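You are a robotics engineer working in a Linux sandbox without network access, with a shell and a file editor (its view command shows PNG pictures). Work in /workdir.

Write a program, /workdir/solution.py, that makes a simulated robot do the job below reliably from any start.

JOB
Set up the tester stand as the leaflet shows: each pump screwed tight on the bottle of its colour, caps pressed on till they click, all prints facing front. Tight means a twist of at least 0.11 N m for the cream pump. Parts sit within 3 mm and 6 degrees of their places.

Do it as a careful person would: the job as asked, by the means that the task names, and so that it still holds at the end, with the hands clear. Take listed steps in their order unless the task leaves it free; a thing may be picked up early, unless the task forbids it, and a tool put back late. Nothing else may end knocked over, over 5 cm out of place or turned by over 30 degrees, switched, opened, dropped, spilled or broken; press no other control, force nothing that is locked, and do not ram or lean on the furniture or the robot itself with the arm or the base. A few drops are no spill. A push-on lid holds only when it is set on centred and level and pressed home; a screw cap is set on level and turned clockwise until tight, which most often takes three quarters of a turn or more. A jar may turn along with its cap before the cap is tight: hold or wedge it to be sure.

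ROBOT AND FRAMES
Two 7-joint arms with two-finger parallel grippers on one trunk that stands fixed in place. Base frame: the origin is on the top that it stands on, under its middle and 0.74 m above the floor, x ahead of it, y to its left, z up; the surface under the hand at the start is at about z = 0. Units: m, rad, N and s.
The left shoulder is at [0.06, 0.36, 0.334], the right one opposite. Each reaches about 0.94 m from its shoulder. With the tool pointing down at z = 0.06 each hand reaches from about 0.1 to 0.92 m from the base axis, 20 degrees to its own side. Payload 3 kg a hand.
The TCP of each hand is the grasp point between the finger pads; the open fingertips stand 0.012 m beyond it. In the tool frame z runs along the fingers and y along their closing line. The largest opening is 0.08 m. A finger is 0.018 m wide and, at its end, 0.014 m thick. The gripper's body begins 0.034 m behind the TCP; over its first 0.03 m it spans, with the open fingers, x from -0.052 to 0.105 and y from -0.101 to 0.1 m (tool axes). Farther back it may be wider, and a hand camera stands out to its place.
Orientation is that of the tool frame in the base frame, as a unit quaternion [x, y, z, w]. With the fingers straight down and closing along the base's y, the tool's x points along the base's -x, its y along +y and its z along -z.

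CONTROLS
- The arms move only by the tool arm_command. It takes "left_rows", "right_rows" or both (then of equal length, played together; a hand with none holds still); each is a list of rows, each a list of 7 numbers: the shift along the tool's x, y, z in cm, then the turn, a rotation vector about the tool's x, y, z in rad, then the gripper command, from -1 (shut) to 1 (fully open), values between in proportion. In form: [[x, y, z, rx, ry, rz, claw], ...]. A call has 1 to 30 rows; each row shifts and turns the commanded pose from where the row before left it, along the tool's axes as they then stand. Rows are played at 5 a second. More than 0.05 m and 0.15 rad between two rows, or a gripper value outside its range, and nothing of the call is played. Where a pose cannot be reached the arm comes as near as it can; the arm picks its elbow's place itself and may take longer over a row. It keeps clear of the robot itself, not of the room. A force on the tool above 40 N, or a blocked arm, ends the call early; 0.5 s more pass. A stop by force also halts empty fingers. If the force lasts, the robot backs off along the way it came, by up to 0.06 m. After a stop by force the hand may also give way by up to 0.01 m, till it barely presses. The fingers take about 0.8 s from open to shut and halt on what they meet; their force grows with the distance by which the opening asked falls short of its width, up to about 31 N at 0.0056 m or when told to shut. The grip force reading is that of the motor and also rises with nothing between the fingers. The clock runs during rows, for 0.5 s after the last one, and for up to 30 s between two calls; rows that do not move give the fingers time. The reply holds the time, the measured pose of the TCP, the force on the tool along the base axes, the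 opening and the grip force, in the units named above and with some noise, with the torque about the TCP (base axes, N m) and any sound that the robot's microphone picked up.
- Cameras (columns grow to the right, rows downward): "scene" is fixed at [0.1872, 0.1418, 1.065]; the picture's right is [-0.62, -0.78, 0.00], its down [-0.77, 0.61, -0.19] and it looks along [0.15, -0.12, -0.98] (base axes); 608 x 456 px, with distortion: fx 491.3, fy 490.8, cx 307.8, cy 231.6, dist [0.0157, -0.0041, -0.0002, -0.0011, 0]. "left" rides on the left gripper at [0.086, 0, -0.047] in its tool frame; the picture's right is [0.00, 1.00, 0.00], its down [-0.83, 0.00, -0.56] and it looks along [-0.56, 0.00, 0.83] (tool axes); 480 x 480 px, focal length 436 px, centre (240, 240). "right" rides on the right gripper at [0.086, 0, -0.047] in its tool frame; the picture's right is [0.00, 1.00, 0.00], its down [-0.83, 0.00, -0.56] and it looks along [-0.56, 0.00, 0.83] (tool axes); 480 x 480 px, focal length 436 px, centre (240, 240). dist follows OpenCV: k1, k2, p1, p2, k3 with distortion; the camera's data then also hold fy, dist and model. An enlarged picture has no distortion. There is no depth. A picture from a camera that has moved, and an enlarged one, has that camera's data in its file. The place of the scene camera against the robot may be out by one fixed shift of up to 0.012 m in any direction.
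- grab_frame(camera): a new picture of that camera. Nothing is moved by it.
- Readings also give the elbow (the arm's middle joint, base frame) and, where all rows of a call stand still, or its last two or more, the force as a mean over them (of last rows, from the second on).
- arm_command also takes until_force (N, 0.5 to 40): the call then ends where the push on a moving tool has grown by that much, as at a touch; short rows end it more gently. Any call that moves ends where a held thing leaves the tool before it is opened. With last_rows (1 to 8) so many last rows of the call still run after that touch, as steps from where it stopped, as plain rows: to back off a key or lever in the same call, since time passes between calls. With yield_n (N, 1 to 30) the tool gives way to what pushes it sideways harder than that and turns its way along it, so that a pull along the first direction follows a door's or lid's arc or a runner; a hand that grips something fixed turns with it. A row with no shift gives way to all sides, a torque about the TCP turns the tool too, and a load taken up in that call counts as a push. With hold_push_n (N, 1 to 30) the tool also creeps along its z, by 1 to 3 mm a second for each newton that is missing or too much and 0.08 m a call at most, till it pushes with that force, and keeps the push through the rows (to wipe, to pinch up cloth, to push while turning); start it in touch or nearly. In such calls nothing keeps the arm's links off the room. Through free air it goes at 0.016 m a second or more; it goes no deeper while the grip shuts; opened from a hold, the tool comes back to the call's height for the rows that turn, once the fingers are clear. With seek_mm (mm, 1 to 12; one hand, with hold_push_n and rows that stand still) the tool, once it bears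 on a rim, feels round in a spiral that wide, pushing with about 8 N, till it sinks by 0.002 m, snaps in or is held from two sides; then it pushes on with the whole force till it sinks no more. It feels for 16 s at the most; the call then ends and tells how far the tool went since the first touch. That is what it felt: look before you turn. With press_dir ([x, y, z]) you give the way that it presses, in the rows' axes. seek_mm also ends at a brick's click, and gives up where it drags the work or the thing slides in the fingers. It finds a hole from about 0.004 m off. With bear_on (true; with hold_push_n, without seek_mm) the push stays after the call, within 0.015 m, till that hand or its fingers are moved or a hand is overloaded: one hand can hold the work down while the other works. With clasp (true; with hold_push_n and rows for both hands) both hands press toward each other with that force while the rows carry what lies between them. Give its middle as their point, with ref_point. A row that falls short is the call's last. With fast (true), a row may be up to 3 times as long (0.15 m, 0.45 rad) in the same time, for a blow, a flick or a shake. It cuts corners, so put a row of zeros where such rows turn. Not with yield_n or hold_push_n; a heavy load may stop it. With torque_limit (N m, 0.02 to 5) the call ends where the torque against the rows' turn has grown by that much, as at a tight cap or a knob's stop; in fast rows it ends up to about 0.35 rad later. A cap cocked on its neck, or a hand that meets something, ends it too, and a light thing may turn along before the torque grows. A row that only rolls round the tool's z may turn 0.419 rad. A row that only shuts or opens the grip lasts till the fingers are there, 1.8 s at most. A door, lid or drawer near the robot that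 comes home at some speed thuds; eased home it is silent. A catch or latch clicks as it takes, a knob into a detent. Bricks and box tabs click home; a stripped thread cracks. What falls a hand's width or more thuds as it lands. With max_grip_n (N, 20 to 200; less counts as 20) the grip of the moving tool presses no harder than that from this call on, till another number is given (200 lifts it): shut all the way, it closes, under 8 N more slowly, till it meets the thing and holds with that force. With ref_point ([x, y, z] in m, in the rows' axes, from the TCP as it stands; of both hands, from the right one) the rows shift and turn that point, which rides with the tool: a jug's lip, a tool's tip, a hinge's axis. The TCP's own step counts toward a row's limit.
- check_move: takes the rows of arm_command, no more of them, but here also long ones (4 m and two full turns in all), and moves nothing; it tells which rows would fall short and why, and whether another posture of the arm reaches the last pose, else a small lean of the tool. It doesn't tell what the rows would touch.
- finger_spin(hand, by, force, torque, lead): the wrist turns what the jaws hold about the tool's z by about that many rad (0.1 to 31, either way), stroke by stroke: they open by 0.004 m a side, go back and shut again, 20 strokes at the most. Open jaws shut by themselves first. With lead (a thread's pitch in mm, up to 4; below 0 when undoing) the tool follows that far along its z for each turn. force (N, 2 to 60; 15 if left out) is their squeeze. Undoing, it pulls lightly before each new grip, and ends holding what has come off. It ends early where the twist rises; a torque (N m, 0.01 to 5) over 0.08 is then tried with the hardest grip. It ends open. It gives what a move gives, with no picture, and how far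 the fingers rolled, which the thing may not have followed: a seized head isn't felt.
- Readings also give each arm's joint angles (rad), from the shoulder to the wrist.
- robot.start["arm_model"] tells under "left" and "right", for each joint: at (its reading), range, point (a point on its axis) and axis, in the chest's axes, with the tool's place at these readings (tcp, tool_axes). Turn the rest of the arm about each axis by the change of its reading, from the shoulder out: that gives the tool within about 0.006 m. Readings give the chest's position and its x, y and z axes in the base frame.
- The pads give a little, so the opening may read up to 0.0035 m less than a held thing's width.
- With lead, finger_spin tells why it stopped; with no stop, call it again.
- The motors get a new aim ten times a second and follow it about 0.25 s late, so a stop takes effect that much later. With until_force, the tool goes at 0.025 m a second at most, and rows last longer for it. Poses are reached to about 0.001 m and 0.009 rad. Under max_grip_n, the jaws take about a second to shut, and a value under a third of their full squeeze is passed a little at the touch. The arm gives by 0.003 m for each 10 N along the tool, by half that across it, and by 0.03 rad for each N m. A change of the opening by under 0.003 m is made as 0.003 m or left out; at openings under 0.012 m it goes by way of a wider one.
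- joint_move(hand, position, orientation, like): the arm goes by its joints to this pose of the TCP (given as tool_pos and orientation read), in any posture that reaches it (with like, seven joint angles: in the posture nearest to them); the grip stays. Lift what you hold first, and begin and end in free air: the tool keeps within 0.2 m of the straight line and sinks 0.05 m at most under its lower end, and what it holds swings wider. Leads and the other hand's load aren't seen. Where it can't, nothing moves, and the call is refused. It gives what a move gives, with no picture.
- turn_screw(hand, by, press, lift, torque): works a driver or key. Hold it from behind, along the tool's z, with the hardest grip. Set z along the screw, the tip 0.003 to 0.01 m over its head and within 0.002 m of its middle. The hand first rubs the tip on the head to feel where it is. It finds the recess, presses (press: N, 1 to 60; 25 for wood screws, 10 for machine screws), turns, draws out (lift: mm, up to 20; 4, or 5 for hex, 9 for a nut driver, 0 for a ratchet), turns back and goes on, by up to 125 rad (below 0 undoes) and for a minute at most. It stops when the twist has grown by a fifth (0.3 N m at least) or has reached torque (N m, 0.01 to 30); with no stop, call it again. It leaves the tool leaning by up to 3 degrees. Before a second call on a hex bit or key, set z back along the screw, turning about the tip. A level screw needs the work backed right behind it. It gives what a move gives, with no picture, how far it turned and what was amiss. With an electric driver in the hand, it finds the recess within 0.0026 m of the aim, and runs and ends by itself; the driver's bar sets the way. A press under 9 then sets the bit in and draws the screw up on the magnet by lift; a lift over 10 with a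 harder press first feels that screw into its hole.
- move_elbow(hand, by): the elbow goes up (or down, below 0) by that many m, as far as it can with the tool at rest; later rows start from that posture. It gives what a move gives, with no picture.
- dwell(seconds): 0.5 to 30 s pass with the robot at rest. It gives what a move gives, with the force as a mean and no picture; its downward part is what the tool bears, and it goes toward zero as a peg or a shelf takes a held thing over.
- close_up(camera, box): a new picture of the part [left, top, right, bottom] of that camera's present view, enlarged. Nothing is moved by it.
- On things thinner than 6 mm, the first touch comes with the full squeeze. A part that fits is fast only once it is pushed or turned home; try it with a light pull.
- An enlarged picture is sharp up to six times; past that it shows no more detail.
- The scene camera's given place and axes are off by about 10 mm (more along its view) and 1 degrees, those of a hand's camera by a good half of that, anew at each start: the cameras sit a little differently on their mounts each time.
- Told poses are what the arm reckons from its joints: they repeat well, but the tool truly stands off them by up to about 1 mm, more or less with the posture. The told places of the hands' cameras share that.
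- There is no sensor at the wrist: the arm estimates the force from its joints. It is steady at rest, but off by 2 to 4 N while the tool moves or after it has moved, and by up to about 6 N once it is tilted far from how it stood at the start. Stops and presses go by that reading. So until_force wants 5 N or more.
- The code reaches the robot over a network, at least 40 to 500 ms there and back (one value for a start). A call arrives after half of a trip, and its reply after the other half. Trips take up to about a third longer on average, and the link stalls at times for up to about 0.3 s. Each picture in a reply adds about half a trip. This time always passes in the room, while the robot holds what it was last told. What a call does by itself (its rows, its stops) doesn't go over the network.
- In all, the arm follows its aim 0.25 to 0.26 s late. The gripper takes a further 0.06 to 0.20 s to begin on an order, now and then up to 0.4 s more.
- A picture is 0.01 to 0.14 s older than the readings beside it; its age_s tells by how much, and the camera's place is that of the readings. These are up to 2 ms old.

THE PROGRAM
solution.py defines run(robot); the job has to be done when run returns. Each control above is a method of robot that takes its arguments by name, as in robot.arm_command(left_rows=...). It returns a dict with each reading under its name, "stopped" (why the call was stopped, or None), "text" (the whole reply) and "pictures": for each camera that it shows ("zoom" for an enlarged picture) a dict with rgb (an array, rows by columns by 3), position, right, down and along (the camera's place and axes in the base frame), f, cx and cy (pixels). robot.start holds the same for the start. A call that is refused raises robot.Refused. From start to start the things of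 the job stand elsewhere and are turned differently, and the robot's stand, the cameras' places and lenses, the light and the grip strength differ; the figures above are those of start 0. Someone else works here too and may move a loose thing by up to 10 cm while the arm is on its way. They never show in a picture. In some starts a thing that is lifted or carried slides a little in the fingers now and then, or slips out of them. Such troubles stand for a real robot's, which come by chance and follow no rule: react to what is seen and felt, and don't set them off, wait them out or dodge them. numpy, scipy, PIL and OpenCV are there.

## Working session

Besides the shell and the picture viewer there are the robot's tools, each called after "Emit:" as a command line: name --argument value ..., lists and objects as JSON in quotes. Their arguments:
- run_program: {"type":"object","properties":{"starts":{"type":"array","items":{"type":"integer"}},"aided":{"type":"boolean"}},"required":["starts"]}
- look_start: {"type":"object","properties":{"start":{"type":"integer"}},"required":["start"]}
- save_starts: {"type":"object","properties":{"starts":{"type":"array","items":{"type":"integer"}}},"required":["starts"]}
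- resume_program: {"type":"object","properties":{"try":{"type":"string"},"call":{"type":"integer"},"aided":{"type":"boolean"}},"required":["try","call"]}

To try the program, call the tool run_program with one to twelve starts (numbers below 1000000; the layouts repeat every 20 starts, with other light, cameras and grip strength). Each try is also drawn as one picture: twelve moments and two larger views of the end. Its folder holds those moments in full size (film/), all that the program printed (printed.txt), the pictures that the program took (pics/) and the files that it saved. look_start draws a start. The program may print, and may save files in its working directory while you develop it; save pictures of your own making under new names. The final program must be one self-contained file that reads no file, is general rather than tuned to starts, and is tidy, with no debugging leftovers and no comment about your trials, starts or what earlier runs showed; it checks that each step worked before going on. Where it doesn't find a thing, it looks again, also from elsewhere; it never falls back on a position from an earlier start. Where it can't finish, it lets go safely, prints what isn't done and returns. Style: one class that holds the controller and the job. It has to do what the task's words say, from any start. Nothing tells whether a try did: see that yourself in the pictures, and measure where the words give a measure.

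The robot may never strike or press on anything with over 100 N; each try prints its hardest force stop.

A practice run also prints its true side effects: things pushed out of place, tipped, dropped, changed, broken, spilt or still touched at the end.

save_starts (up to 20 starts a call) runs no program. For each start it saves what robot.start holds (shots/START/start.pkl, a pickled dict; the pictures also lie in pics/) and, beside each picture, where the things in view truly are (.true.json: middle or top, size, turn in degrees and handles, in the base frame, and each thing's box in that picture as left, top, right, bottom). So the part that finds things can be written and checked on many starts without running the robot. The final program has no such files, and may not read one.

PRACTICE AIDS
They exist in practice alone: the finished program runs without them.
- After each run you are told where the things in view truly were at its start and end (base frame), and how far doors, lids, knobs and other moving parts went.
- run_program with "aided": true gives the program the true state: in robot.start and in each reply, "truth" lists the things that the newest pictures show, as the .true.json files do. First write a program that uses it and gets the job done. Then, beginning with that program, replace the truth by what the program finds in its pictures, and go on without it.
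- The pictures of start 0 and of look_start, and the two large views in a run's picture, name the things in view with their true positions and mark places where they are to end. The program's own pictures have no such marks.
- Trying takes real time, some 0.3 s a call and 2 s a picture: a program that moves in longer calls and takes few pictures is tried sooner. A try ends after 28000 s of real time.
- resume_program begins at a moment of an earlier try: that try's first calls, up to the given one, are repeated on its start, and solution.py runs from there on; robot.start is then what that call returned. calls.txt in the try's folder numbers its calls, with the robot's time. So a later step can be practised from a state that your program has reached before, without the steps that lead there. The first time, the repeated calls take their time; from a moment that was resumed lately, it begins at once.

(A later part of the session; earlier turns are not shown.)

Emit:
run_program --starts '[2168,2169,2170,2171,2172,2173,2174,2175,2176,2177,2178,2162]' --aided true

```text
start 2168: the program ran to its end; ended at 1049 s after 548 calls; force stops 0; side effects: none; picture: runs/049_start2168/film.png
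truly, at the start (base frame, m): hand cream bottle middle [0.161, -0.121, 0.048], turned -43.0 degrees; hand cream bottle middle [0.147, 0.118, 0.048], turned -58.0 degrees; hand cream bottle middle [0.226, -0.058, 0.048], turned -85.0 degrees; poster card middle [0.373, 0.06, 0.098], turned -53.0 degrees; price block middle [0.36, -0.376, 0.013], turned -133.0 degrees; cream pump middle [0.645, -0.321, 0.064], turned -71.0 degrees; dust cap middle [0.474, -0.346, 0.015], turned -80.0 degrees; cream pump middle [0.609, -0.217, 0.064], turned -71.0 degrees; dust cap middle [0.454, -0.464, 0.015], turned -20.0 degrees; cream pump middle [0.627, -0.269, 0.064], turned -71.0 degrees; dust cap middle [0.591, -0.508, 0.015], turned 179.0 degrees; leaflet middle [0.625, 0.059, 0.273], turned -45.0 degrees; card rest middle [0.373, 0.06, 0.016], turned -53.0 degrees; pump rack middle [0.627, -0.269, 0.037], turned -71.0 degrees
truly, at the end (base frame, m): hand cream bottle middle [0.336, -0.109, 0.06], turned -44.0 degrees; hand cream bottle middle [0.396, -0.169, 0.06], turned -44.0 degrees; hand cream bottle middle [0.456, -0.229, 0.06], turned -45.0 degrees; poster card middle [0.439, -0.127, 0.102], turned -45.0 degrees; price block middle [0.358, -0.208, 0.025], turned -45.0 degrees; cream pump middle [0.336, -0.109, 0.084], turned 148.0 degrees; dust cap middle [0.336, -0.109, 0.126], turned -48.0 degrees; cream pump middle [0.396, -0.169, 0.084], turned 120.0 degrees; dust cap middle [0.456, -0.229, 0.126], turned 43.0 degrees; cream pump middle [0.456, -0.229, 0.084], turned 9.0 degrees; dust cap middle [0.396, -0.169, 0.126], turned -133.0 degrees
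[548 1049s] LEFT []
[548 1049s] real 1354s cpu 121s pictures 105

start 2169: the program ran to its end; ended at 1330 s after 612 calls; force stops 0; side effects: none; picture: runs/049_start2169/film.png
truly, at the start (base frame, m): hand cream bottle middle [0.07, 0.128, 0.048], turned 119.0 degrees; hand cream bottle middle [-0.038, 0.16, 0.048], turned -78.0 degrees; hand cream bottle middle [0.08, -0.09, 0.048], turned 145.0 degrees; poster card middle [0.213, 0.187, 0.098], turned -28.0 degrees; price block middle [0.451, -0.023, 0.013], turned 136.0 degrees; cream pump middle [0.603, -0.277, 0.064], turned -11.0 degrees; dust cap middle [0.387, -0.286, 0.015], turned -65.0 degrees; cream pump middle [0.495, -0.256, 0.064], turned -11.0 degrees; dust cap middle [0.416, -0.366, 0.015], turned -40.0 degrees; cream pump middle [0.549, -0.267, 0.064], turned -11.0 degrees; dust cap middle [0.49, -0.46, 0.015], turned -42.0 degrees; leaflet middle [0.554, 0.13, 0.273], turned -45.0 degrees; pump rack middle [0.549, -0.267, 0.037], turned -11.0 degrees
truly, at the end (base frame, m): hand cream bottle middle [0.265, -0.039, 0.06], turned -45.0 degrees; hand cream bottle middle [0.325, -0.099, 0.06], turned -44.0 degrees; hand cream bottle middle [0.385, -0.158, 0.06], turned -45.0 degrees; poster card middle [0.367, -0.056, 0.102], turned -45.0 degrees; price block middle [0.287, -0.137, 0.025], turned -45.0 degrees; cream pump middle [0.265, -0.039, 0.084], turned -133.0 degrees; dust cap middle [0.325, -0.099, 0.126], turned -47.0 degrees; cream pump middle [0.325, -0.099, 0.084], turned -172.0 degrees; dust cap middle [0.385, -0.158, 0.126], turned -10.0 degrees; cream pump middle [0.385, -0.158, 0.084], turned 163.0 degrees; dust cap middle [0.265, -0.039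, 0.126], turned 33.0 degrees
[62 136s]    set_down block [ 0.6574 -0.4734 -0.    ] [ 0. -0.  1.]
[610 1330s] LEFT []
[610 1330s] real 1711s cpu 187s pictures 111

start 2170: the program ran to its end; ended at 1590 s after 795 calls; force stops 0; side effects: none; picture: runs/049_start2170/film.png
truly, at the start (base frame, m): hand cream bottle middle [0.281, 0.424, 0.048], turned -59.0 degrees; hand cream bottle middle [0.206, 0.507, 0.048], turned 95.0 degrees; hand cream bottle middle [0.314, 0.357, 0.048], turned -84.0 degrees; poster card middle [0.436, 0.374, 0.098], turned -123.0 degrees; price block middle [0.475, 0.159, 0.013], turned -89.0 degrees; cream pump middle [0.553, -0.186, 0.064], turned -55.0 degrees; dust cap middle [0.275, -0.089, 0.015], turned -97.0 degrees; cream pump middle [0.49, -0.096, 0.064], turned -55.0 degrees; dust cap middle [0.22, -0.209, 0.015], turned -47.0 degrees; cream pump middle [0.522, -0.141, 0.064], turned -55.0 degrees; dust cap middle [0.3, -0.235, 0.015], turned -118.0 degrees; leaflet middle [0.681, 0.102, 0.273], turned -90.0 degrees; pump rack middle [0.522, -0.141, 0.037], turned -55.0 degrees; card rest middle [0.436, 0.374, 0.016], turned -123.0 degrees
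truly, at the end (base frame, m): hand cream bottle middle [0.36, 0.185, 0.06], turned -90.0 degrees; hand cream bottle middle [0.36, 0.099, 0.06], turned -90.0 degrees; hand cream bottle middle [0.36, 0.015, 0.06], turned -89.0 degrees; poster card middle [0.42, 0.099, 0.102], turned -90.0 degrees; price block middle [0.306, 0.1, 0.025], turned -90.0 degrees; cream pump middle [0.36, 0.185, 0.084], turned -98.0 degrees; dust cap middle [0.36, 0.015, 0.126], turned -82.0 degrees; cream pump middle [0.36, 0.099, 0.084], turned 157.0 degrees; dust cap middle [0.36, 0.185, 0.126], turned 1.0 degrees; cream pump middle [0.36, 0.015, 0.084], turned 175.0 degrees; dust cap middle [0.36, 0.099, 0.126], turned -105.0 degrees
Setback: the block is no longer where it was seen.
[61 110s]    drag block left [-0.046  0.182  0.038] [-0.017  0.154  0.038] lean 64
[87 170s]    drag block left [0.003 0.166 0.039] [-0.032  0.146  0.039] lean 56
[104 210s]    drag block left [-0.016  0.165  0.039] [-0.055  0.154  0.039] lean 16
[141 304s]    set_down block [ 0.431  -0.3502  0.    ] [0. 0. 1.]
[233 472s] STOP arm_command stopped in row 5 (left hand): the held thing left the tool; the commanded pose is now the measured one
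Setback: the pink bottle slipped out of the fingers.
[253 514s]    set_down pink bottle [ 0.3303  0.5497 -0.    ] [0. 0. 1.]
[746 1500s] STOP arm_command stopped in row 4 (left hand): the held thing left the tool; the commanded pose is now the measured one
Setback: the card slipped out of the fingers.
[795 1590s] LEFT []
[795 1590s] real 1944s cpu 241s pictures 147

start 2171: the program ran to its end; ended at 1232 s after 635 calls; force stops 0; side effects: none; picture: runs/049_start2171/film.png
truly, at the start (base frame, m): hand cream bottle middle [0.251, 0.534, 0.048], turned -96.0 degrees; hand cream bottle middle [0.275, 0.677, 0.048], turned -32.0 degrees; hand cream bottle middle [0.315, 0.425, 0.048], turned -37.0 degrees; poster card middle [0.425, 0.55, 0.098], turned -73.0 degrees; price block middle [0.427, 0.379, 0.013], turned -179.0 degrees; cream pump middle [0.51, -0.103, 0.064], turned -84.0 degrees; dust cap middle [0.271, -0.047, 0.015], turned -127.0 degrees; cream pump middle [0.498, 0.006, 0.064], turned -84.0 degrees; dust cap middle [0.416, -0.144, 0.015], turned -8.0 degrees; cream pump middle [0.504, -0.048, 0.064], turned -84.0 degrees; dust cap middle [0.347, -0.162, 0.015], turned -64.0 degrees; pump rack middle [0.504, -0.048, 0.037], turned -84.0 degrees; leaflet middle [0.684, 0.2, 0.273], turned -90.0 degrees; card rest middle [0.425, 0.55, 0.016], turned -73.0 degrees
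truly, at the end (base frame, m): hand cream bottle middle [0.36, 0.285, 0.06], turned -89.0 degrees; hand cream bottle middle [0.36, 0.2, 0.06], turned -89.0 degrees; hand cream bottle middle [0.36, 0.115, 0.06], turned -89.0 degrees; poster card middle [0.42, 0.2, 0.102], turned -90.0 degrees; price block middle [0.306, 0.2, 0.025], turned -90.0 degrees; cream pump middle [0.36, 0.285, 0.084], turned 137.0 degrees; dust cap middle [0.36, 0.285, 0.126], turned -123.0 degrees; cream pump middle [0.36, 0.2, 0.084], turned 152.0 degrees; dust cap middle [0.36, 0.115, 0.126], turned 26.0 degrees; cream pump middle [0.36, 0.115, 0.084], turned 124.0 degrees; dust cap middle [0.36, 0.2, 0.126], turned -37.0 degrees
[70 129s]    set_down block [0.1301 0.701  0.    ] [0. 0. 1.]
[633 1232s] LEFT []
[633 1232s] real 1608s cpu 179s pictures 123

start 2172: the program ran to its end; ended at 1344 s after 635 calls; force stops 0; side effects: none; picture: runs/049_start2172/film.png
truly, at the start (base frame, m): hand cream bottle middle [0.212, 0.134, 0.048], turned -42.0 degrees; hand cream bottle middle [0.418, 0.338, 0.048], turned -104.0 degrees; hand cream bottle middle [0.282, 0.06, 0.048], turned -146.0 degrees; poster card middle [0.508, 0.208, 0.098], turned -78.0 degrees; price block middle [0.208, -0.055, 0.013], turned 89.0 degrees; cream pump middle [0.464, -0.403, 0.064], turned -97.0 degrees; dust cap middle [0.261, -0.313, 0.015], turned -89.0 degrees; cream pump middle [0.477, -0.294, 0.064], turned -97.0 degrees; dust cap middle [0.212, -0.318, 0.015], turned -100.0 degrees; cream pump middle [0.47, -0.349, 0.064], turned -97.0 degrees; dust cap middle [0.359, -0.426, 0.015], turned -113.0 degrees; leaflet middle [0.684, -0.1, 0.273], turned -90.0 degrees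; pump rack middle [0.47, -0.349, 0.037], turned -97.0 degrees; card rest middle [0.508, 0.208, 0.016], turned -78.0 degrees
truly, at the end (base frame, m): hand cream bottle middle [0.36, -0.015, 0.06], turned -89.0 degrees; hand cream bottle middle [0.36, -0.1, 0.06], turned -89.0 degrees; hand cream bottle middle [0.36, -0.185, 0.06], turned -90.0 degrees; poster card middle [0.42, -0.1, 0.102], turned -90.0 degrees; price block middle [0.306, -0.1, 0.025], turned -90.0 degrees; cream pump middle [0.36, -0.015, 0.084], turned 153.0 degrees; dust cap middle [0.36, -0.1, 0.126], turned -122.0 degrees; cream pump middle [0.36, -0.1, 0.084], turned 105.0 degrees; dust cap middle [0.36, -0.185, 0.126], turned -109.0 degrees; cream pump middle [0.36, -0.185, 0.084], turned 105.0 degrees; dust cap middle [0.36, -0.015, 0.126], turned -31.0 degrees
Setback: the right hand met something on its way down.
Setback: the right hand met something on its way down.
[391 867s]    set_down cap 1 [ 0.3597 -0.4262 -0.    ] [0. 0. 1.]
[413 904s]    CLINGS cap 1 ['err [ 7.7  9.7 11.1] tilt 0.1/0', 'err [ 7.7  9.7 11.1] tilt 0.1/0', 'err [ 7.7  9.7 11.1] tilt 0.1/0', 'err [ 7.7  9.7 11.1] tilt 0.1/0']
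[631 1343s] LEFT []
[631 1343s] real 1706s cpu 175s pictures 117

start 2173: the program ran to its end; ended at 1180 s after 556 calls; force stops 0; side effects: none; picture: runs/049_start2173/film.png
truly, at the start (base frame, m): hand cream bottle middle [0.165, -0.14, 0.048], turned 11.0 degrees; hand cream bottle middle [0.076, 0.063, 0.048], turned 164.0 degrees; hand cream bottle middle [0.219, -0.085, 0.048], turned 146.0 degrees; poster card middle [0.211, 0.081, 0.098], turned -46.0 degrees; price block middle [0.34, -0.31, 0.013], turned 110.0 degrees; cream pump middle [0.658, -0.375, 0.064], turned -69.0 degrees; dust cap middle [0.456, -0.459, 0.015], turned -24.0 degrees; cream pump middle [0.619, -0.272, 0.064], turned -69.0 degrees; dust cap middle [0.497, -0.406, 0.015], turned -67.0 degrees; cream pump middle [0.638, -0.324, 0.064], turned -69.0 degrees; dust cap middle [0.567, -0.438, 0.015], turned -30.0 degrees; leaflet middle [0.638, 0.047, 0.273], turned -46.0 degrees; pump rack middle [0.638, -0.324, 0.037], turned -69.0 degrees
truly, at the end (base frame, m): hand cream bottle middle [0.336, -0.109, 0.06], turned -44.0 degrees; hand cream bottle middle [0.396, -0.17, 0.06], turned -44.0 degrees; hand cream bottle middle [0.456, -0.23, 0.06], turned -44.0 degrees; poster card middle [0.438, -0.127, 0.102], turned -45.0 degrees; price block middle [0.357, -0.208, 0.025], turned -45.0 degrees; cream pump middle [0.336, -0.109, 0.084], turned 146.0 degrees; dust cap middle [0.336, -0.109, 0.126], turned 22.0 degrees; cream pump middle [0.396, -0.17, 0.084], turned 132.0 degrees; dust cap middle [0.396, -0.17, 0.126], turned -30.0 degrees; cream pump middle [0.456, -0.23, 0.084], turned 139.0 degrees; dust cap middle [0.456, -0.23,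 0.126], turned 45.0 degrees
[556 1180s] LEFT []
[556 1180s] real 1472s cpu 140s pictures 105

start 2174: the program ran to its end; ended at 1105 s after 575 calls; force stops 0; side effects: none; picture: runs/049_start2174/film.png
truly, at the start (base frame, m): hand cream bottle middle [0.362, 0.34, 0.048], turned -80.0 degrees; hand cream bottle middle [0.193, 0.108, 0.048], turned -46.0 degrees; poster card middle [0.552, 0.27, 0.098], turned -84.0 degrees; price block middle [0.17, -0.117, 0.013], turned 90.0 degrees; cream pump middle [0.491, -0.315, 0.064], turned -121.0 degrees; dust cap middle [0.384, -0.302, 0.015], turned 72.0 degrees; cream pump middle [0.548, -0.221, 0.064], turned -121.0 degrees; dust cap middle [0.341, -0.191, 0.015], turned -79.0 degrees; cream pump middle [0.52, -0.268, 0.064], turned -121.0 degrees; dust cap middle [0.318, -0.339, 0.015], turned -81.0 degrees; leaflet middle [0.684, 0.0, 0.273], turned -90.0 degrees; pump rack middle [0.52, -0.268, 0.037], turned -121.0 degrees; card rest middle [0.554, 0.27, 0.016], turned -84.0 degrees
truly, at the end (base frame, m): hand cream bottle middle [0.36, 0.085, 0.06], turned -89.0 degrees; hand cream bottle middle [0.36, 0.0, 0.06], turned -90.0 degrees; hand cream bottle middle [0.361, -0.086, 0.06], turned -90.0 degrees; poster card middle [0.42, 0.0, 0.102], turned -90.0 degrees; price block middle [0.306, 0.0, 0.025], turned -90.0 degrees; cream pump middle [0.36, 0.085, 0.084], turned 124.0 degrees; dust cap middle [0.36, 0.085, 0.126], turned 4.0 degrees; cream pump middle [0.36, 0.0, 0.084], turned -145.0 degrees; dust cap middle [0.36, 0.0, 0.126], turned 42.0 degrees; cream pump middle [0.361, -0.086, 0.084], turned -165.0 degrees; dust cap middle [0.361, -0.086, 0.126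], turned -53.0 degrees
[575 1105s] LEFT []
[575 1105s] real 1355s cpu 116s pictures 106

start 2175: the program ran to its end; ended at 1157 s after 593 calls; force stops 0; side effects: none; picture: runs/049_start2175/film.png
truly, at the start (base frame, m): hand cream bottle middle [0.288, 0.101, 0.048], turned -28.0 degrees; hand cream bottle middle [0.309, 0.178, 0.048], turned -136.0 degrees; hand cream bottle middle [0.33, 0.042, 0.048], turned 5.0 degrees; poster card middle [0.491, 0.105, 0.098], turned -53.0 degrees; price block middle [0.256, -0.054, 0.013], turned -91.0 degrees; cream pump middle [0.368, -0.543, 0.064], turned -118.0 degrees; dust cap middle [0.277, -0.415, 0.015], turned -77.0 degrees; cream pump middle [0.42, -0.446, 0.064], turned -118.0 degrees; dust cap middle [0.284, -0.47, 0.015], turned -71.0 degrees; cream pump middle [0.394, -0.495, 0.064], turned -118.0 degrees; dust cap middle [0.27, -0.565, 0.015], turned -101.0 degrees; leaflet middle [0.68, -0.197, 0.273], turned -89.0 degrees; pump rack middle [0.394, -0.495, 0.037], turned -118.0 degrees; card rest middle [0.491, 0.105, 0.016], turned -53.0 degrees
truly, at the end (base frame, m): hand cream bottle middle [0.36, -0.115, 0.06], turned -90.0 degrees; hand cream bottle middle [0.36, -0.2, 0.06], turned -90.0 degrees; hand cream bottle middle [0.36, -0.286, 0.06], turned -90.0 degrees; poster card middle [0.42, -0.201, 0.102], turned -90.0 degrees; price block middle [0.306, -0.2, 0.025], turned -90.0 degrees; cream pump middle [0.36, -0.115, 0.084], turned 135.0 degrees; dust cap middle [0.36, -0.2, 0.126], turned 86.0 degrees; cream pump middle [0.36, -0.2, 0.084], turned 111.0 degrees; dust cap middle [0.36, -0.115, 0.126], turned 119.0 degrees; cream pump middle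 [0.36, -0.286, 0.084], turned 87.0 degrees; dust cap middle [0.36, -0.286, 0.126], turned -51.0 degrees
[592 1158s] LEFT []
[592 1158s] real 1509s cpu 150s pictures 107

start 2176: the program ran to its end; ended at 1129 s after 559 calls; force stops 0; side effects: none; picture: runs/049_start2176/film.png
truly, at the start (base frame, m): hand cream bottle middle [0.335, 0.219, 0.048], turned -81.0 degrees; hand cream bottle middle [0.423, 0.322, 0.048], turned -2.0 degrees; hand cream bottle middle [0.289, 0.092, 0.048], turned -20.0 degrees; poster card middle [0.498, 0.175, 0.098], turned -60.0 degrees; price block middle [0.102, 0.116, 0.013], turned -67.0 degrees; cream pump middle [0.481, -0.379, 0.064], turned -121.0 degrees; dust cap middle [0.2, -0.317, 0.015], turned -67.0 degrees; cream pump middle [0.538, -0.285, 0.064], turned -121.0 degrees; dust cap middle [0.392, -0.427, 0.015], turned -89.0 degrees; cream pump middle [0.509, -0.332, 0.064], turned -121.0 degrees; dust cap middle [0.365, -0.493, 0.015], turned 84.0 degrees; leaflet middle [0.683, -0.062, 0.273], turned -90.0 degrees; pump rack middle [0.509, -0.332, 0.037], turned -121.0 degrees; card rest middle [0.498, 0.175, 0.016], turned -60.0 degrees
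truly, at the end (base frame, m): hand cream bottle middle [0.36, -0.014, 0.06], turned -90.0 degrees; hand cream bottle middle [0.36, -0.1, 0.06], turned -90.0 degrees; hand cream bottle middle [0.361, -0.185, 0.06], turned -90.0 degrees; poster card middle [0.42, -0.099, 0.102], turned -90.0 degrees; price block middle [0.306, -0.1, 0.025], turned -90.0 degrees; cream pump middle [0.36, -0.014, 0.084], turned 85.0 degrees; dust cap middle [0.36, -0.1, 0.126], turned -123.0 degrees; cream pump middle [0.36, -0.1, 0.084], turned -150.0 degrees; dust cap middle [0.361, -0.185, 0.126], turned -48.0 degrees; cream pump middle [0.361, -0.185, 0.084], turned -170.0 degrees; dust cap middle [0.36, -0.014, 0.126], turned -128.0 degrees
[559 1129s] LEFT []
[559 1129s] real 1438s cpu 137s pictures 106

start 2177: the program ran to its end; ended at 1218 s after 547 calls; force stops 0; side effects: none; picture: runs/049_start2177/film.png
truly, at the start (base frame, m): hand cream bottle middle [0.414, 0.201, 0.048], turned -28.0 degrees; hand cream bottle middle [0.407, 0.34, 0.048], turned -79.0 degrees; hand cream bottle middle [0.347, 0.095, 0.048], turned 21.0 degrees; poster card middle [0.521, 0.092, 0.098], turned -96.0 degrees; price block middle [0.162, 0.134, 0.013], turned -170.0 degrees; cream pump middle [0.387, -0.402, 0.064], turned -123.0 degrees; dust cap middle [0.198, -0.227, 0.015], turned -124.0 degrees; cream pump middle [0.447, -0.309, 0.064], turned -123.0 degrees; dust cap middle [0.28, -0.371, 0.015], turned -115.0 degrees; cream pump middle [0.417, -0.356, 0.064], turned -123.0 degrees; dust cap middle [0.305, -0.511, 0.015], turned -121.0 degrees; leaflet middle [0.687, -0.059, 0.273], turned -90.0 degrees; card rest middle [0.521, 0.092,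 0.016], turned -96.0 degrees; pump rack middle [0.417, -0.356, 0.037], turned -123.0 degrees
truly, at the end (base frame, m): hand cream bottle middle [0.36, -0.015, 0.06], turned -89.0 degrees; hand cream bottle middle [0.36, -0.1, 0.06], turned -90.0 degrees; hand cream bottle middle [0.36, -0.185, 0.06], turned -90.0 degrees; poster card middle [0.42, -0.099, 0.102], turned -90.0 degrees; price block middle [0.306, -0.1, 0.025], turned -90.0 degrees; cream pump middle [0.36, -0.015, 0.084], turned 163.0 degrees; dust cap middle [0.36, -0.185, 0.126], turned -102.0 degrees; cream pump middle [0.36, -0.1, 0.084], turned 89.0 degrees; dust cap middle [0.36, -0.015, 0.126], turned 60.0 degrees; cream pump middle [0.36, -0.185, 0.084], turned 72.0 degrees; dust cap middle [0.36, -0.1, 0.126], turned -92.0 degrees
[547 1218s] LEFT []
[547 1218s] real 1553s cpu 180s pictures 104

start 2178: the program ran to its end; ended at 1648 s after 769 calls; force stops 0; side effects: none; picture: runs/049_start2178/film.png
truly, at the start (base frame, m): hand cream bottle middle [0.196, 0.038, 0.048], turned -87.0 degrees; hand cream bottle middle [0.33, 0.129, 0.048], turned 173.0 degrees; hand cream bottle middle [0.272, 0.014, 0.048], turned -39.0 degrees; poster card middle [0.456, 0.061, 0.098], turned -57.0 degrees; price block middle [0.245, -0.137, 0.013], turned 105.0 degrees; cream pump middle [0.53, -0.515, 0.064], turned -69.0 degrees; dust cap middle [0.336, -0.419, 0.015], turned -101.0 degrees; cream pump middle [0.491, -0.413, 0.064], turned -69.0 degrees; dust cap middle [0.338, -0.552, 0.015], turned -76.0 degrees; cream pump middle [0.51, -0.464, 0.064], turned -69.0 degrees; dust cap middle [0.238, -0.578, 0.015], turned -82.0 degrees; leaflet middle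 [0.684, -0.2, 0.273], turned -90.0 degrees; card rest middle [0.456, 0.061, 0.016], turned -57.0 degrees; pump rack middle [0.51, -0.464, 0.037], turned -69.0 degrees
truly, at the end (base frame, m): hand cream bottle middle [0.36, -0.115, 0.06], turned -89.0 degrees; hand cream bottle middle [0.36, -0.201, 0.06], turned -90.0 degrees; hand cream bottle middle [0.36, -0.285, 0.06], turned -89.0 degrees; cream pump middle [0.36, -0.115, 0.084], turned -120.0 degrees; dust cap middle [0.36, -0.115, 0.126], turned -56.0 degrees; cream pump middle [0.36, -0.201, 0.084], turned 149.0 degrees; dust cap middle [0.651, -0.197, 0.014], turned -134.0 degrees; cream pump middle [0.36, -0.285, 0.084], turned -69.0 degrees; dust cap middle [0.238, -0.578, 0.015], turned -82.0 degrees
[62 126s]    set_down block [ 0.3799  0.2998 -0.    ] [-0.  0.  1.]
[496 1028s]    CLINGS cap 2 ['err [-1.8 -5.1 -1.8] tilt 0.3/3', 'err [-1.8 -5.1 -0.8] tilt 0.3/3', 'err [-1.8 -5.1 -0.8] tilt 0.3/3', 'err [-1.8 -5.1 -0.8] tilt 0.3/3']
Setback: the cap 2 does not sit in its place.
Setback: the cap 2 was not found.
[600 1261s] heard thud, thud
Setback: the cap 2 was not found.
Setback: the cap 2 was not found.
Setback: the cap 2 was not found.
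Setback: the cap 2 was not found.
[769 1648s] LEFT ['a cap on the pink pump', "the pink pump's cap pressed home", 'a cap on the orange pump', "the orange pump's cap pressed home", 'the price block in its slot', 'the card in its slot']
[769 1648s] real 2164s cpu 346s pictures 212

start 2162: the program ran to its end; ended at 1246 s after 564 calls; force stops 0; side effects: none; picture: runs/049_start2162/film.png
truly, at the start (base frame, m): hand cream bottle middle [0.246, 0.535, 0.048], turned -61.0 degrees; hand cream bottle middle [0.394, 0.555, 0.048], turned -104.0 degrees; hand cream bottle middle [0.381, 0.423, 0.048], turned -73.0 degrees; poster card middle [0.49, 0.539, 0.098], turned -97.0 degrees; price block middle [0.229, 0.102, 0.013], turned 117.0 degrees; cream pump middle [0.386, -0.195, 0.064], turned -116.0 degrees; dust cap middle [0.415, 0.024, 0.015], turned -126.0 degrees; cream pump middle [0.435, -0.096, 0.064], turned -116.0 degrees; dust cap middle [0.158, -0.039, 0.015], turned -60.0 degrees; cream pump middle [0.411, -0.146, 0.064], turned -116.0 degrees; dust cap middle [0.231, -0.04, 0.015], turned 3.0 degrees; leaflet middle [0.684, 0.2, 0.273], turned -90.0 degrees; card rest middle [0.49, 0.539, 0.016], turned -97.0 degrees; pump rack middle [0.411, -0.146, 0.037], turned -116.0 degrees
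truly, at the end (base frame, m): hand cream bottle middle [0.361, 0.285, 0.06], turned -90.0 degrees; hand cream bottle middle [0.36, 0.2, 0.06], turned -89.0 degrees; hand cream bottle middle [0.361, 0.114, 0.06], turned -90.0 degrees; poster card middle [0.42, 0.2, 0.102], turned -90.0 degrees; price block middle [0.306, 0.2, 0.025], turned -90.0 degrees; cream pump middle [0.361, 0.285, 0.084], turned 102.0 degrees; dust cap middle [0.36, 0.2, 0.126], turned -114.0 degrees; cream pump middle [0.36, 0.2, 0.084], turned 97.0 degrees; dust cap middle [0.361, 0.114, 0.126], turned -23.0 degrees; cream pump middle [0.361, 0.114, 0.084], turned 88.0 degrees; dust cap middle [0.361, 0.285, 0.126], turned 9.0 degrees
[564 1246s] LEFT []
[564 1246s] real 1512s cpu 127s pictures 104
```

```bash
cd /workdir && sed -n '/cap 1/,$p' runs/049_start2178/notes.txt | cut -c1-200 | head -50; echo; sed -n '485,512p' runs/049_start2178/calls.txt | cut -c1-200; cat dev.py | head -150
```

```text
[403 859s p74]    take cap 1 right up [0. 0. 1.] grasp [ 0.  0. 22.] [-0.26  0.   -0.97] cost 2.0 top 0.135 votes [  0.  -15.9]
[424 914s p77]    load 76 cap 1  [ 0.1 -0.   0. ] [ 0. -0.  0.] err [ 0.  -0.3 -0.6] tilt 0.4/0 base [0.2 0. ]
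[430 926s p79]    load 78 cap 1 SLID [ 1.5  0.6 -0.5] [ 0.2 -1.9  0. ] err [ 1.  -0.  -0.9] tilt 2.1/0 base [ 0.4 -0.1]
[441 939s p82] done a cap on the green pump left err [-0.1 -0.2  0.3] tilt 0.0/0 
[458 964s p82] heard snap
[459 967s p82] done the green pump's cap pressed home left err [-0.1 -0.2 -1.5] tilt 0.0/0 
[459 967s p82]    take cap 2 right up [0. 0. 1.] grasp [ 0.  0. 20.] [ 0.  0. -1.] cost 2.3 top 0.135 votes [  0.  -13.1]
[480 1009s p85]    load 84 cap 2  [ 0.6 -0.1 -0. ] [-0. -0. -0.] err [ 0.3 -0.2  0.2] tilt 0.2/0 base [0.2 0.2]
[482 1013s p86]    load 85 cap 2  [-0.2  0.1 -0. ] [ 0. -0. -0.] err [-0.1 -0.2  0.2] tilt 0.2/1 base [-0.2  0. ]
[496 1028s p90]    CLINGS cap 2 ['err [-1.8 -5.1 -1.8] tilt 0.3/3', 'err [-1.8 -5.1 -0.8] tilt 0.3/3', 'err [-1.8 -5.1 -0.8] tilt 0.3/3', 'err [-1.8 -5.1 -0.8] tilt 0.3/3']
[501 1033s p92] SETBACK the cap 2 does not sit in its place
[505 1041s p94]    locate cap 2 False
[512 1061s p95]    locate cap 2 False
[528 1096s p102]    locate cap 2 False
[543 1128s p109]    locate cap 2 False
[557 1157s p116]    locate cap 2 False
[557 1157s p116] SETBACK the cap 2 was not found
[563 1176s p118]    locate cap 2 False
[565 1187s p119]    locate cap 2 False
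[579 1213s p126]    locate cap 2 False
[594 1246s p133]    locate cap 2 False
[600 1261s p134] heard thud, thud
[611 1278s p140]    locate cap 2 False
[611 1278s p140] SETBACK the cap 2 was not found
[617 1297s p142]    locate cap 2 False
[619 1304s p143]    locate cap 2 False
[634 1336s p150]    locate cap 2 False
[649 1370s p157]    locate cap 2 False
[663 1399s p164]    locate cap 2 False
[663 1399s p164] SETBACK the cap 2 was not found
[669 1417s p166]    locate cap 2 False
[671 1425s p167]    locate cap 2 False
[685 1455s p174]    locate cap 2 False
[700 1489s p181]    locate cap 2 False
[714 1519s p188]    locate cap 2 False
[714 1519s p188] SETBACK the cap 2 was not found
[720 1537s p190]    locate cap 2 False
[722 1544s p191]    locate cap 2 False
[736 1573s p198]    locate cap 2 False
[751 1606s p205]    locate cap 2 False
[768 1637s p212]    locate cap 2 False
[768 1637s p212] SETBACK the cap 2 was not found
[769 1648s p212] LEFT ['a cap on the pink pump', "the pink pump's cap pressed home", 'a cap on the orange pump', "the orange pump's cap pressed home", 'the price block in its slot', 'the card in its s
[769 1648s p212] real 2164s cpu 346s pictures 212

485 1018.5 s arm_command
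486 1018.6 s grab_frame
487 1019.7 s arm_command
488 1021.1 s arm_command
489 1021.2 s grab_frame
490 1022.3 s arm_command
491 1023.7 s arm_command
492 1023.8 s grab_frame
493 1025.1 s arm_command
494 1026.5 s arm_command
495 1026.7 s grab_frame
496 1027.8 s arm_command
497 1029.8 s arm_command
498 1031.6 s arm_command
499 1031.7 s grab_frame
500 1033.4 s arm_command
501 1033.5 s grab_frame
502 1035.9 s joint_move
503 1036.1 s grab_frame
504 1041.2 s joint_move
505 1041.3 s grab_frame
506 1047.6 s joint_move
507 1050.0 s joint_move
508 1052.5 s joint_move
509 1055.3 s joint_move
510 1057.2 s joint_move
511 1061.2 s joint_move
512 1061.3 s grab_frame


import pickle, time, traceback, sys
np.set_printoptions(precision=4, suppress=True, linewidth=170)
TRUE_NAME = {"bottle": "hand cream bottle", "pump": "cream pump", "cap": "dust cap", "block": "price block",
             "card": "poster card", "rack": "pump rack", "rest": "card rest"}
TRUE_MID = {"bottle": .0475, "pump": -.01, "cap": .0145, "block": .013, "card": .09, "rack": .037, "rest": .016}
class Dev(TesterStandJob):
    def __init__(self, robot):
        super().__init__(robot); self.log = []; self.calls = []; self.n = 0; self.truth = []; self.t0 = time.time(); self.cpu = time.process_time()
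    def say(self, *a):
        print(f"[{self.n} {self.readings['time']:.0f}s]", *a); self.note(*a)
    def note(self, *a):
        print(f"[{self.n} {self.readings['time']:.0f}s p{len(self.log)}]", *a, file=open("notes.txt", "a"))
    def back_out(self):
        self.note("SETBACK", sys.exc_info()[1]); super().back_out()
    def call(self, control, **k):
        try:
            return super().call(control, **k)
        except self.robot.Refused as e:
            self.calls.append(dict(n=self.n, control=control, hand=k.get("hand"), by="REFUSED", k=k, before=self.posture(self.arms[k.get("hand", "left")]), p=len(self.log), state=self.state(), reply={a: b for a, b in self.readings.items() if a not in ("pictures", "truth", "text", "arm_model")}))
            self.note("REFUSED", control, str(e)[:200]); raise
    def heard_reply(self, control, k, reply):
        self.n += 1; self.reply = reply
        hand = k.get("hand") or next((h for h in HANDS if f"{h}_rows" in k), None)
        if hand and "time" in reply:
            by = "<".join(f.name for f in traceback.extract_stack()[::-1] if f.name not in ("heard_reply", "f", "call", "play"))[:45]
            self.calls.append(dict(n=self.n, control=control, hand=hand, by=by, k=k, before=self.posture(self.arms[hand]), p=len(self.log), reply={a: b for a, b in reply.items() if a not in ("pictures", "truth", "text")}))
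            print(self.n, f"{reply['time']:.0f}s p{len(self.log)}", hand[0], control[:5], by, reply[f"{hand}_tool_pos"], "F", reply[f"{hand}_contact_force"], "w", reply[f"{hand}_gripper_width"], (reply["stopped"] or "")[:90], reply.get("heard") or "", file=open("moves.txt", "a"))
        if reply.get("stopped") and not ("until_force" in k and "as much as was asked" in reply["stopped"]):
            (self.note if control == "finger_spin" or "seek_mm" in k else self.say)("STOP", control, reply["stopped"][:130])
        if "seek_mm" in k: self.note("SEEK", reply["stopped"], {a: b for a, b in reply.items() if not a.startswith(("left", "right", "chest")) and a not in ("pictures", "truth", "text", "stopped")})
        if reply.get("heard"): (self.note if reply["heard"] == "snap" else self.say)("heard", reply["heard"])
        if control == "grab_frame": self.truth = reply.get("truth") or []
    def snapshot(self, camera):
        v = super().snapshot(camera); pic = self.reply["pictures"][camera]
        self.log.append(dict(n=self.n, cam=camera, by=sys._getframe(1).f_code.co_name + "<" + sys._getframe(2).f_code.co_name,
            pic={**pic, "rgb": cv2.imencode(".png", np.asarray(pic["rgb"]))[1].tobytes()}, truth=self.truth,
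            readings={k: x for k, x in self.readings.items() if k not in ("pictures", "text", "truth", "arm_model")}, state=self.state()))
        v.truth = self.truth
        return v
    def measure_load(self, arm, base):
        firm = arm.firm_grasp; th = arm.load
        seen = super().measure_load(arm, base); d = inverse(firm) @ arm.grasp
        self.note("   load", len(self.log) - 1, th.name, "SLID" if firm is not arm.firm_grasp else "", (d[:3, 3] / MM).round(1), (turn_of(d) / DEGREE).round(1), self.err(th), "base", ((seen - base.pose)[:2, 3] / MM).round(1))
        return seen
    def attempt(self, step):
        super().attempt(step); th = step.thing
        if th.stage >= step.stage: self.note("done", step.aim, self.active and self.active.hand, self.err(th), [t.name for t in self.missing()] or "")
    def locate(self, thing, views):
        ok = super().locate(thing, views)
        if thing.last_seen is not None: self.note("   locate", thing.name, ok and (f"up {thing.pose[2, :3].round(2)} merit {self.merit(thing, views, thing.pose):.2f}", self.err(thing)))
        return ok
    def take(self, thing, arm, grasp, way):
        self.note("   take", thing.name, arm.hand, "up", thing.pose[2, :3].round(2), "grasp", (grasp[:3, 3] / MM).round(), grasp[:3, 2].round(2), f"cost {way.cost:.1f} top {way.top:.3f} votes", thing.votes.round(1))
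        super().take(thing, arm, grasp, way)
    def set_down(self, arm, way):
        self.say("   set_down", arm.load.name, way.spot[:3, 3], way.spot[2, :3].round(2)); super().set_down(arm, way)
    def drag(self, thing, arm, posture, poses):
        self.say("   drag", thing.name, arm.hand, *((inverse(self.stand.pose) @ p)[:3, 3].round(3) for p in poses[1:3]), f"lean {np.arccos(-poses[1][2, 2]) / DEGREE:.0f}"); super().drag(thing, arm, posture, poses)
    def ease_off(self, arm, thing):
        n = len(self.log); super().ease_off(arm, thing)
        if len(self.log) > n + 1: self.say("   CLINGS", thing.name, [self.err(thing, e["truth"]) for e in self.log[n:]])
    def state(self):
        return dict(mount=dict(self.mount), table=dict(self.table_colour),
                    things={k: (t.pose, t.stage, None if t.votes is None else t.votes.copy(), t.last_seen) for k, t in self.things.items()},
                    arms={h: (a.load and a.load.name, a.grasp, a.opening) for h, a in self.arms.items()})
    def err(self, thing, truth=None):
        c = [t for t in (self.truth if truth is None else truth) if t["name"] == TRUE_NAME.get(thing.kind)]
        if not c or thing.pose is None: return ""
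        mid = (thing.pose @ shift(z=TRUE_MID[thing.kind]))[:3, 3]
        t = min(c, key=lambda t: length(mid - t["centre"]))
        dy = (yaw_of(thing.pose) / DEGREE - t["yaw"] + 180) % 360 - 180
        return f"err {np.round((mid - t['centre']) / MM, 1)}" + (f" yaw {dy:.1f}" if thing.kind in ("bottle", "block", "card", "rack", "rest") else "") + f" tilt {tilt_of(thing.pose) / DEGREE:.1f}/{t['tilt']}"
    def save(self):
        pickle.dump(dict(log=self.log, calls=self.calls, end=self.state(), start={k: v for k, v in self.robot.start.items() if k != "pictures"} | {"pictures": {"scene": {"position": self.robot.start["pictures"]["scene"]["position"]}}}), open("log.pkl", "wb"))
        self.say(f"real {time.time() - self.t0:.0f}s cpu {time.process_time() - self.cpu:.0f}s pictures {len(self.log)}")
class Spy:
    def __init__(self, robot): self.r = robot; self.start = robot.start; self.Refused = robot.Refused; self.job = None
    def __getattr__(self, name):
        def f(**k):
            reply = getattr(self.r, name)(**k); self.job.heard_reply(name, k, reply); return reply
        return f
def make(robot, cls=Dev):
    spy = Spy(robot); spy.job = cls(spy); return spy.job
```

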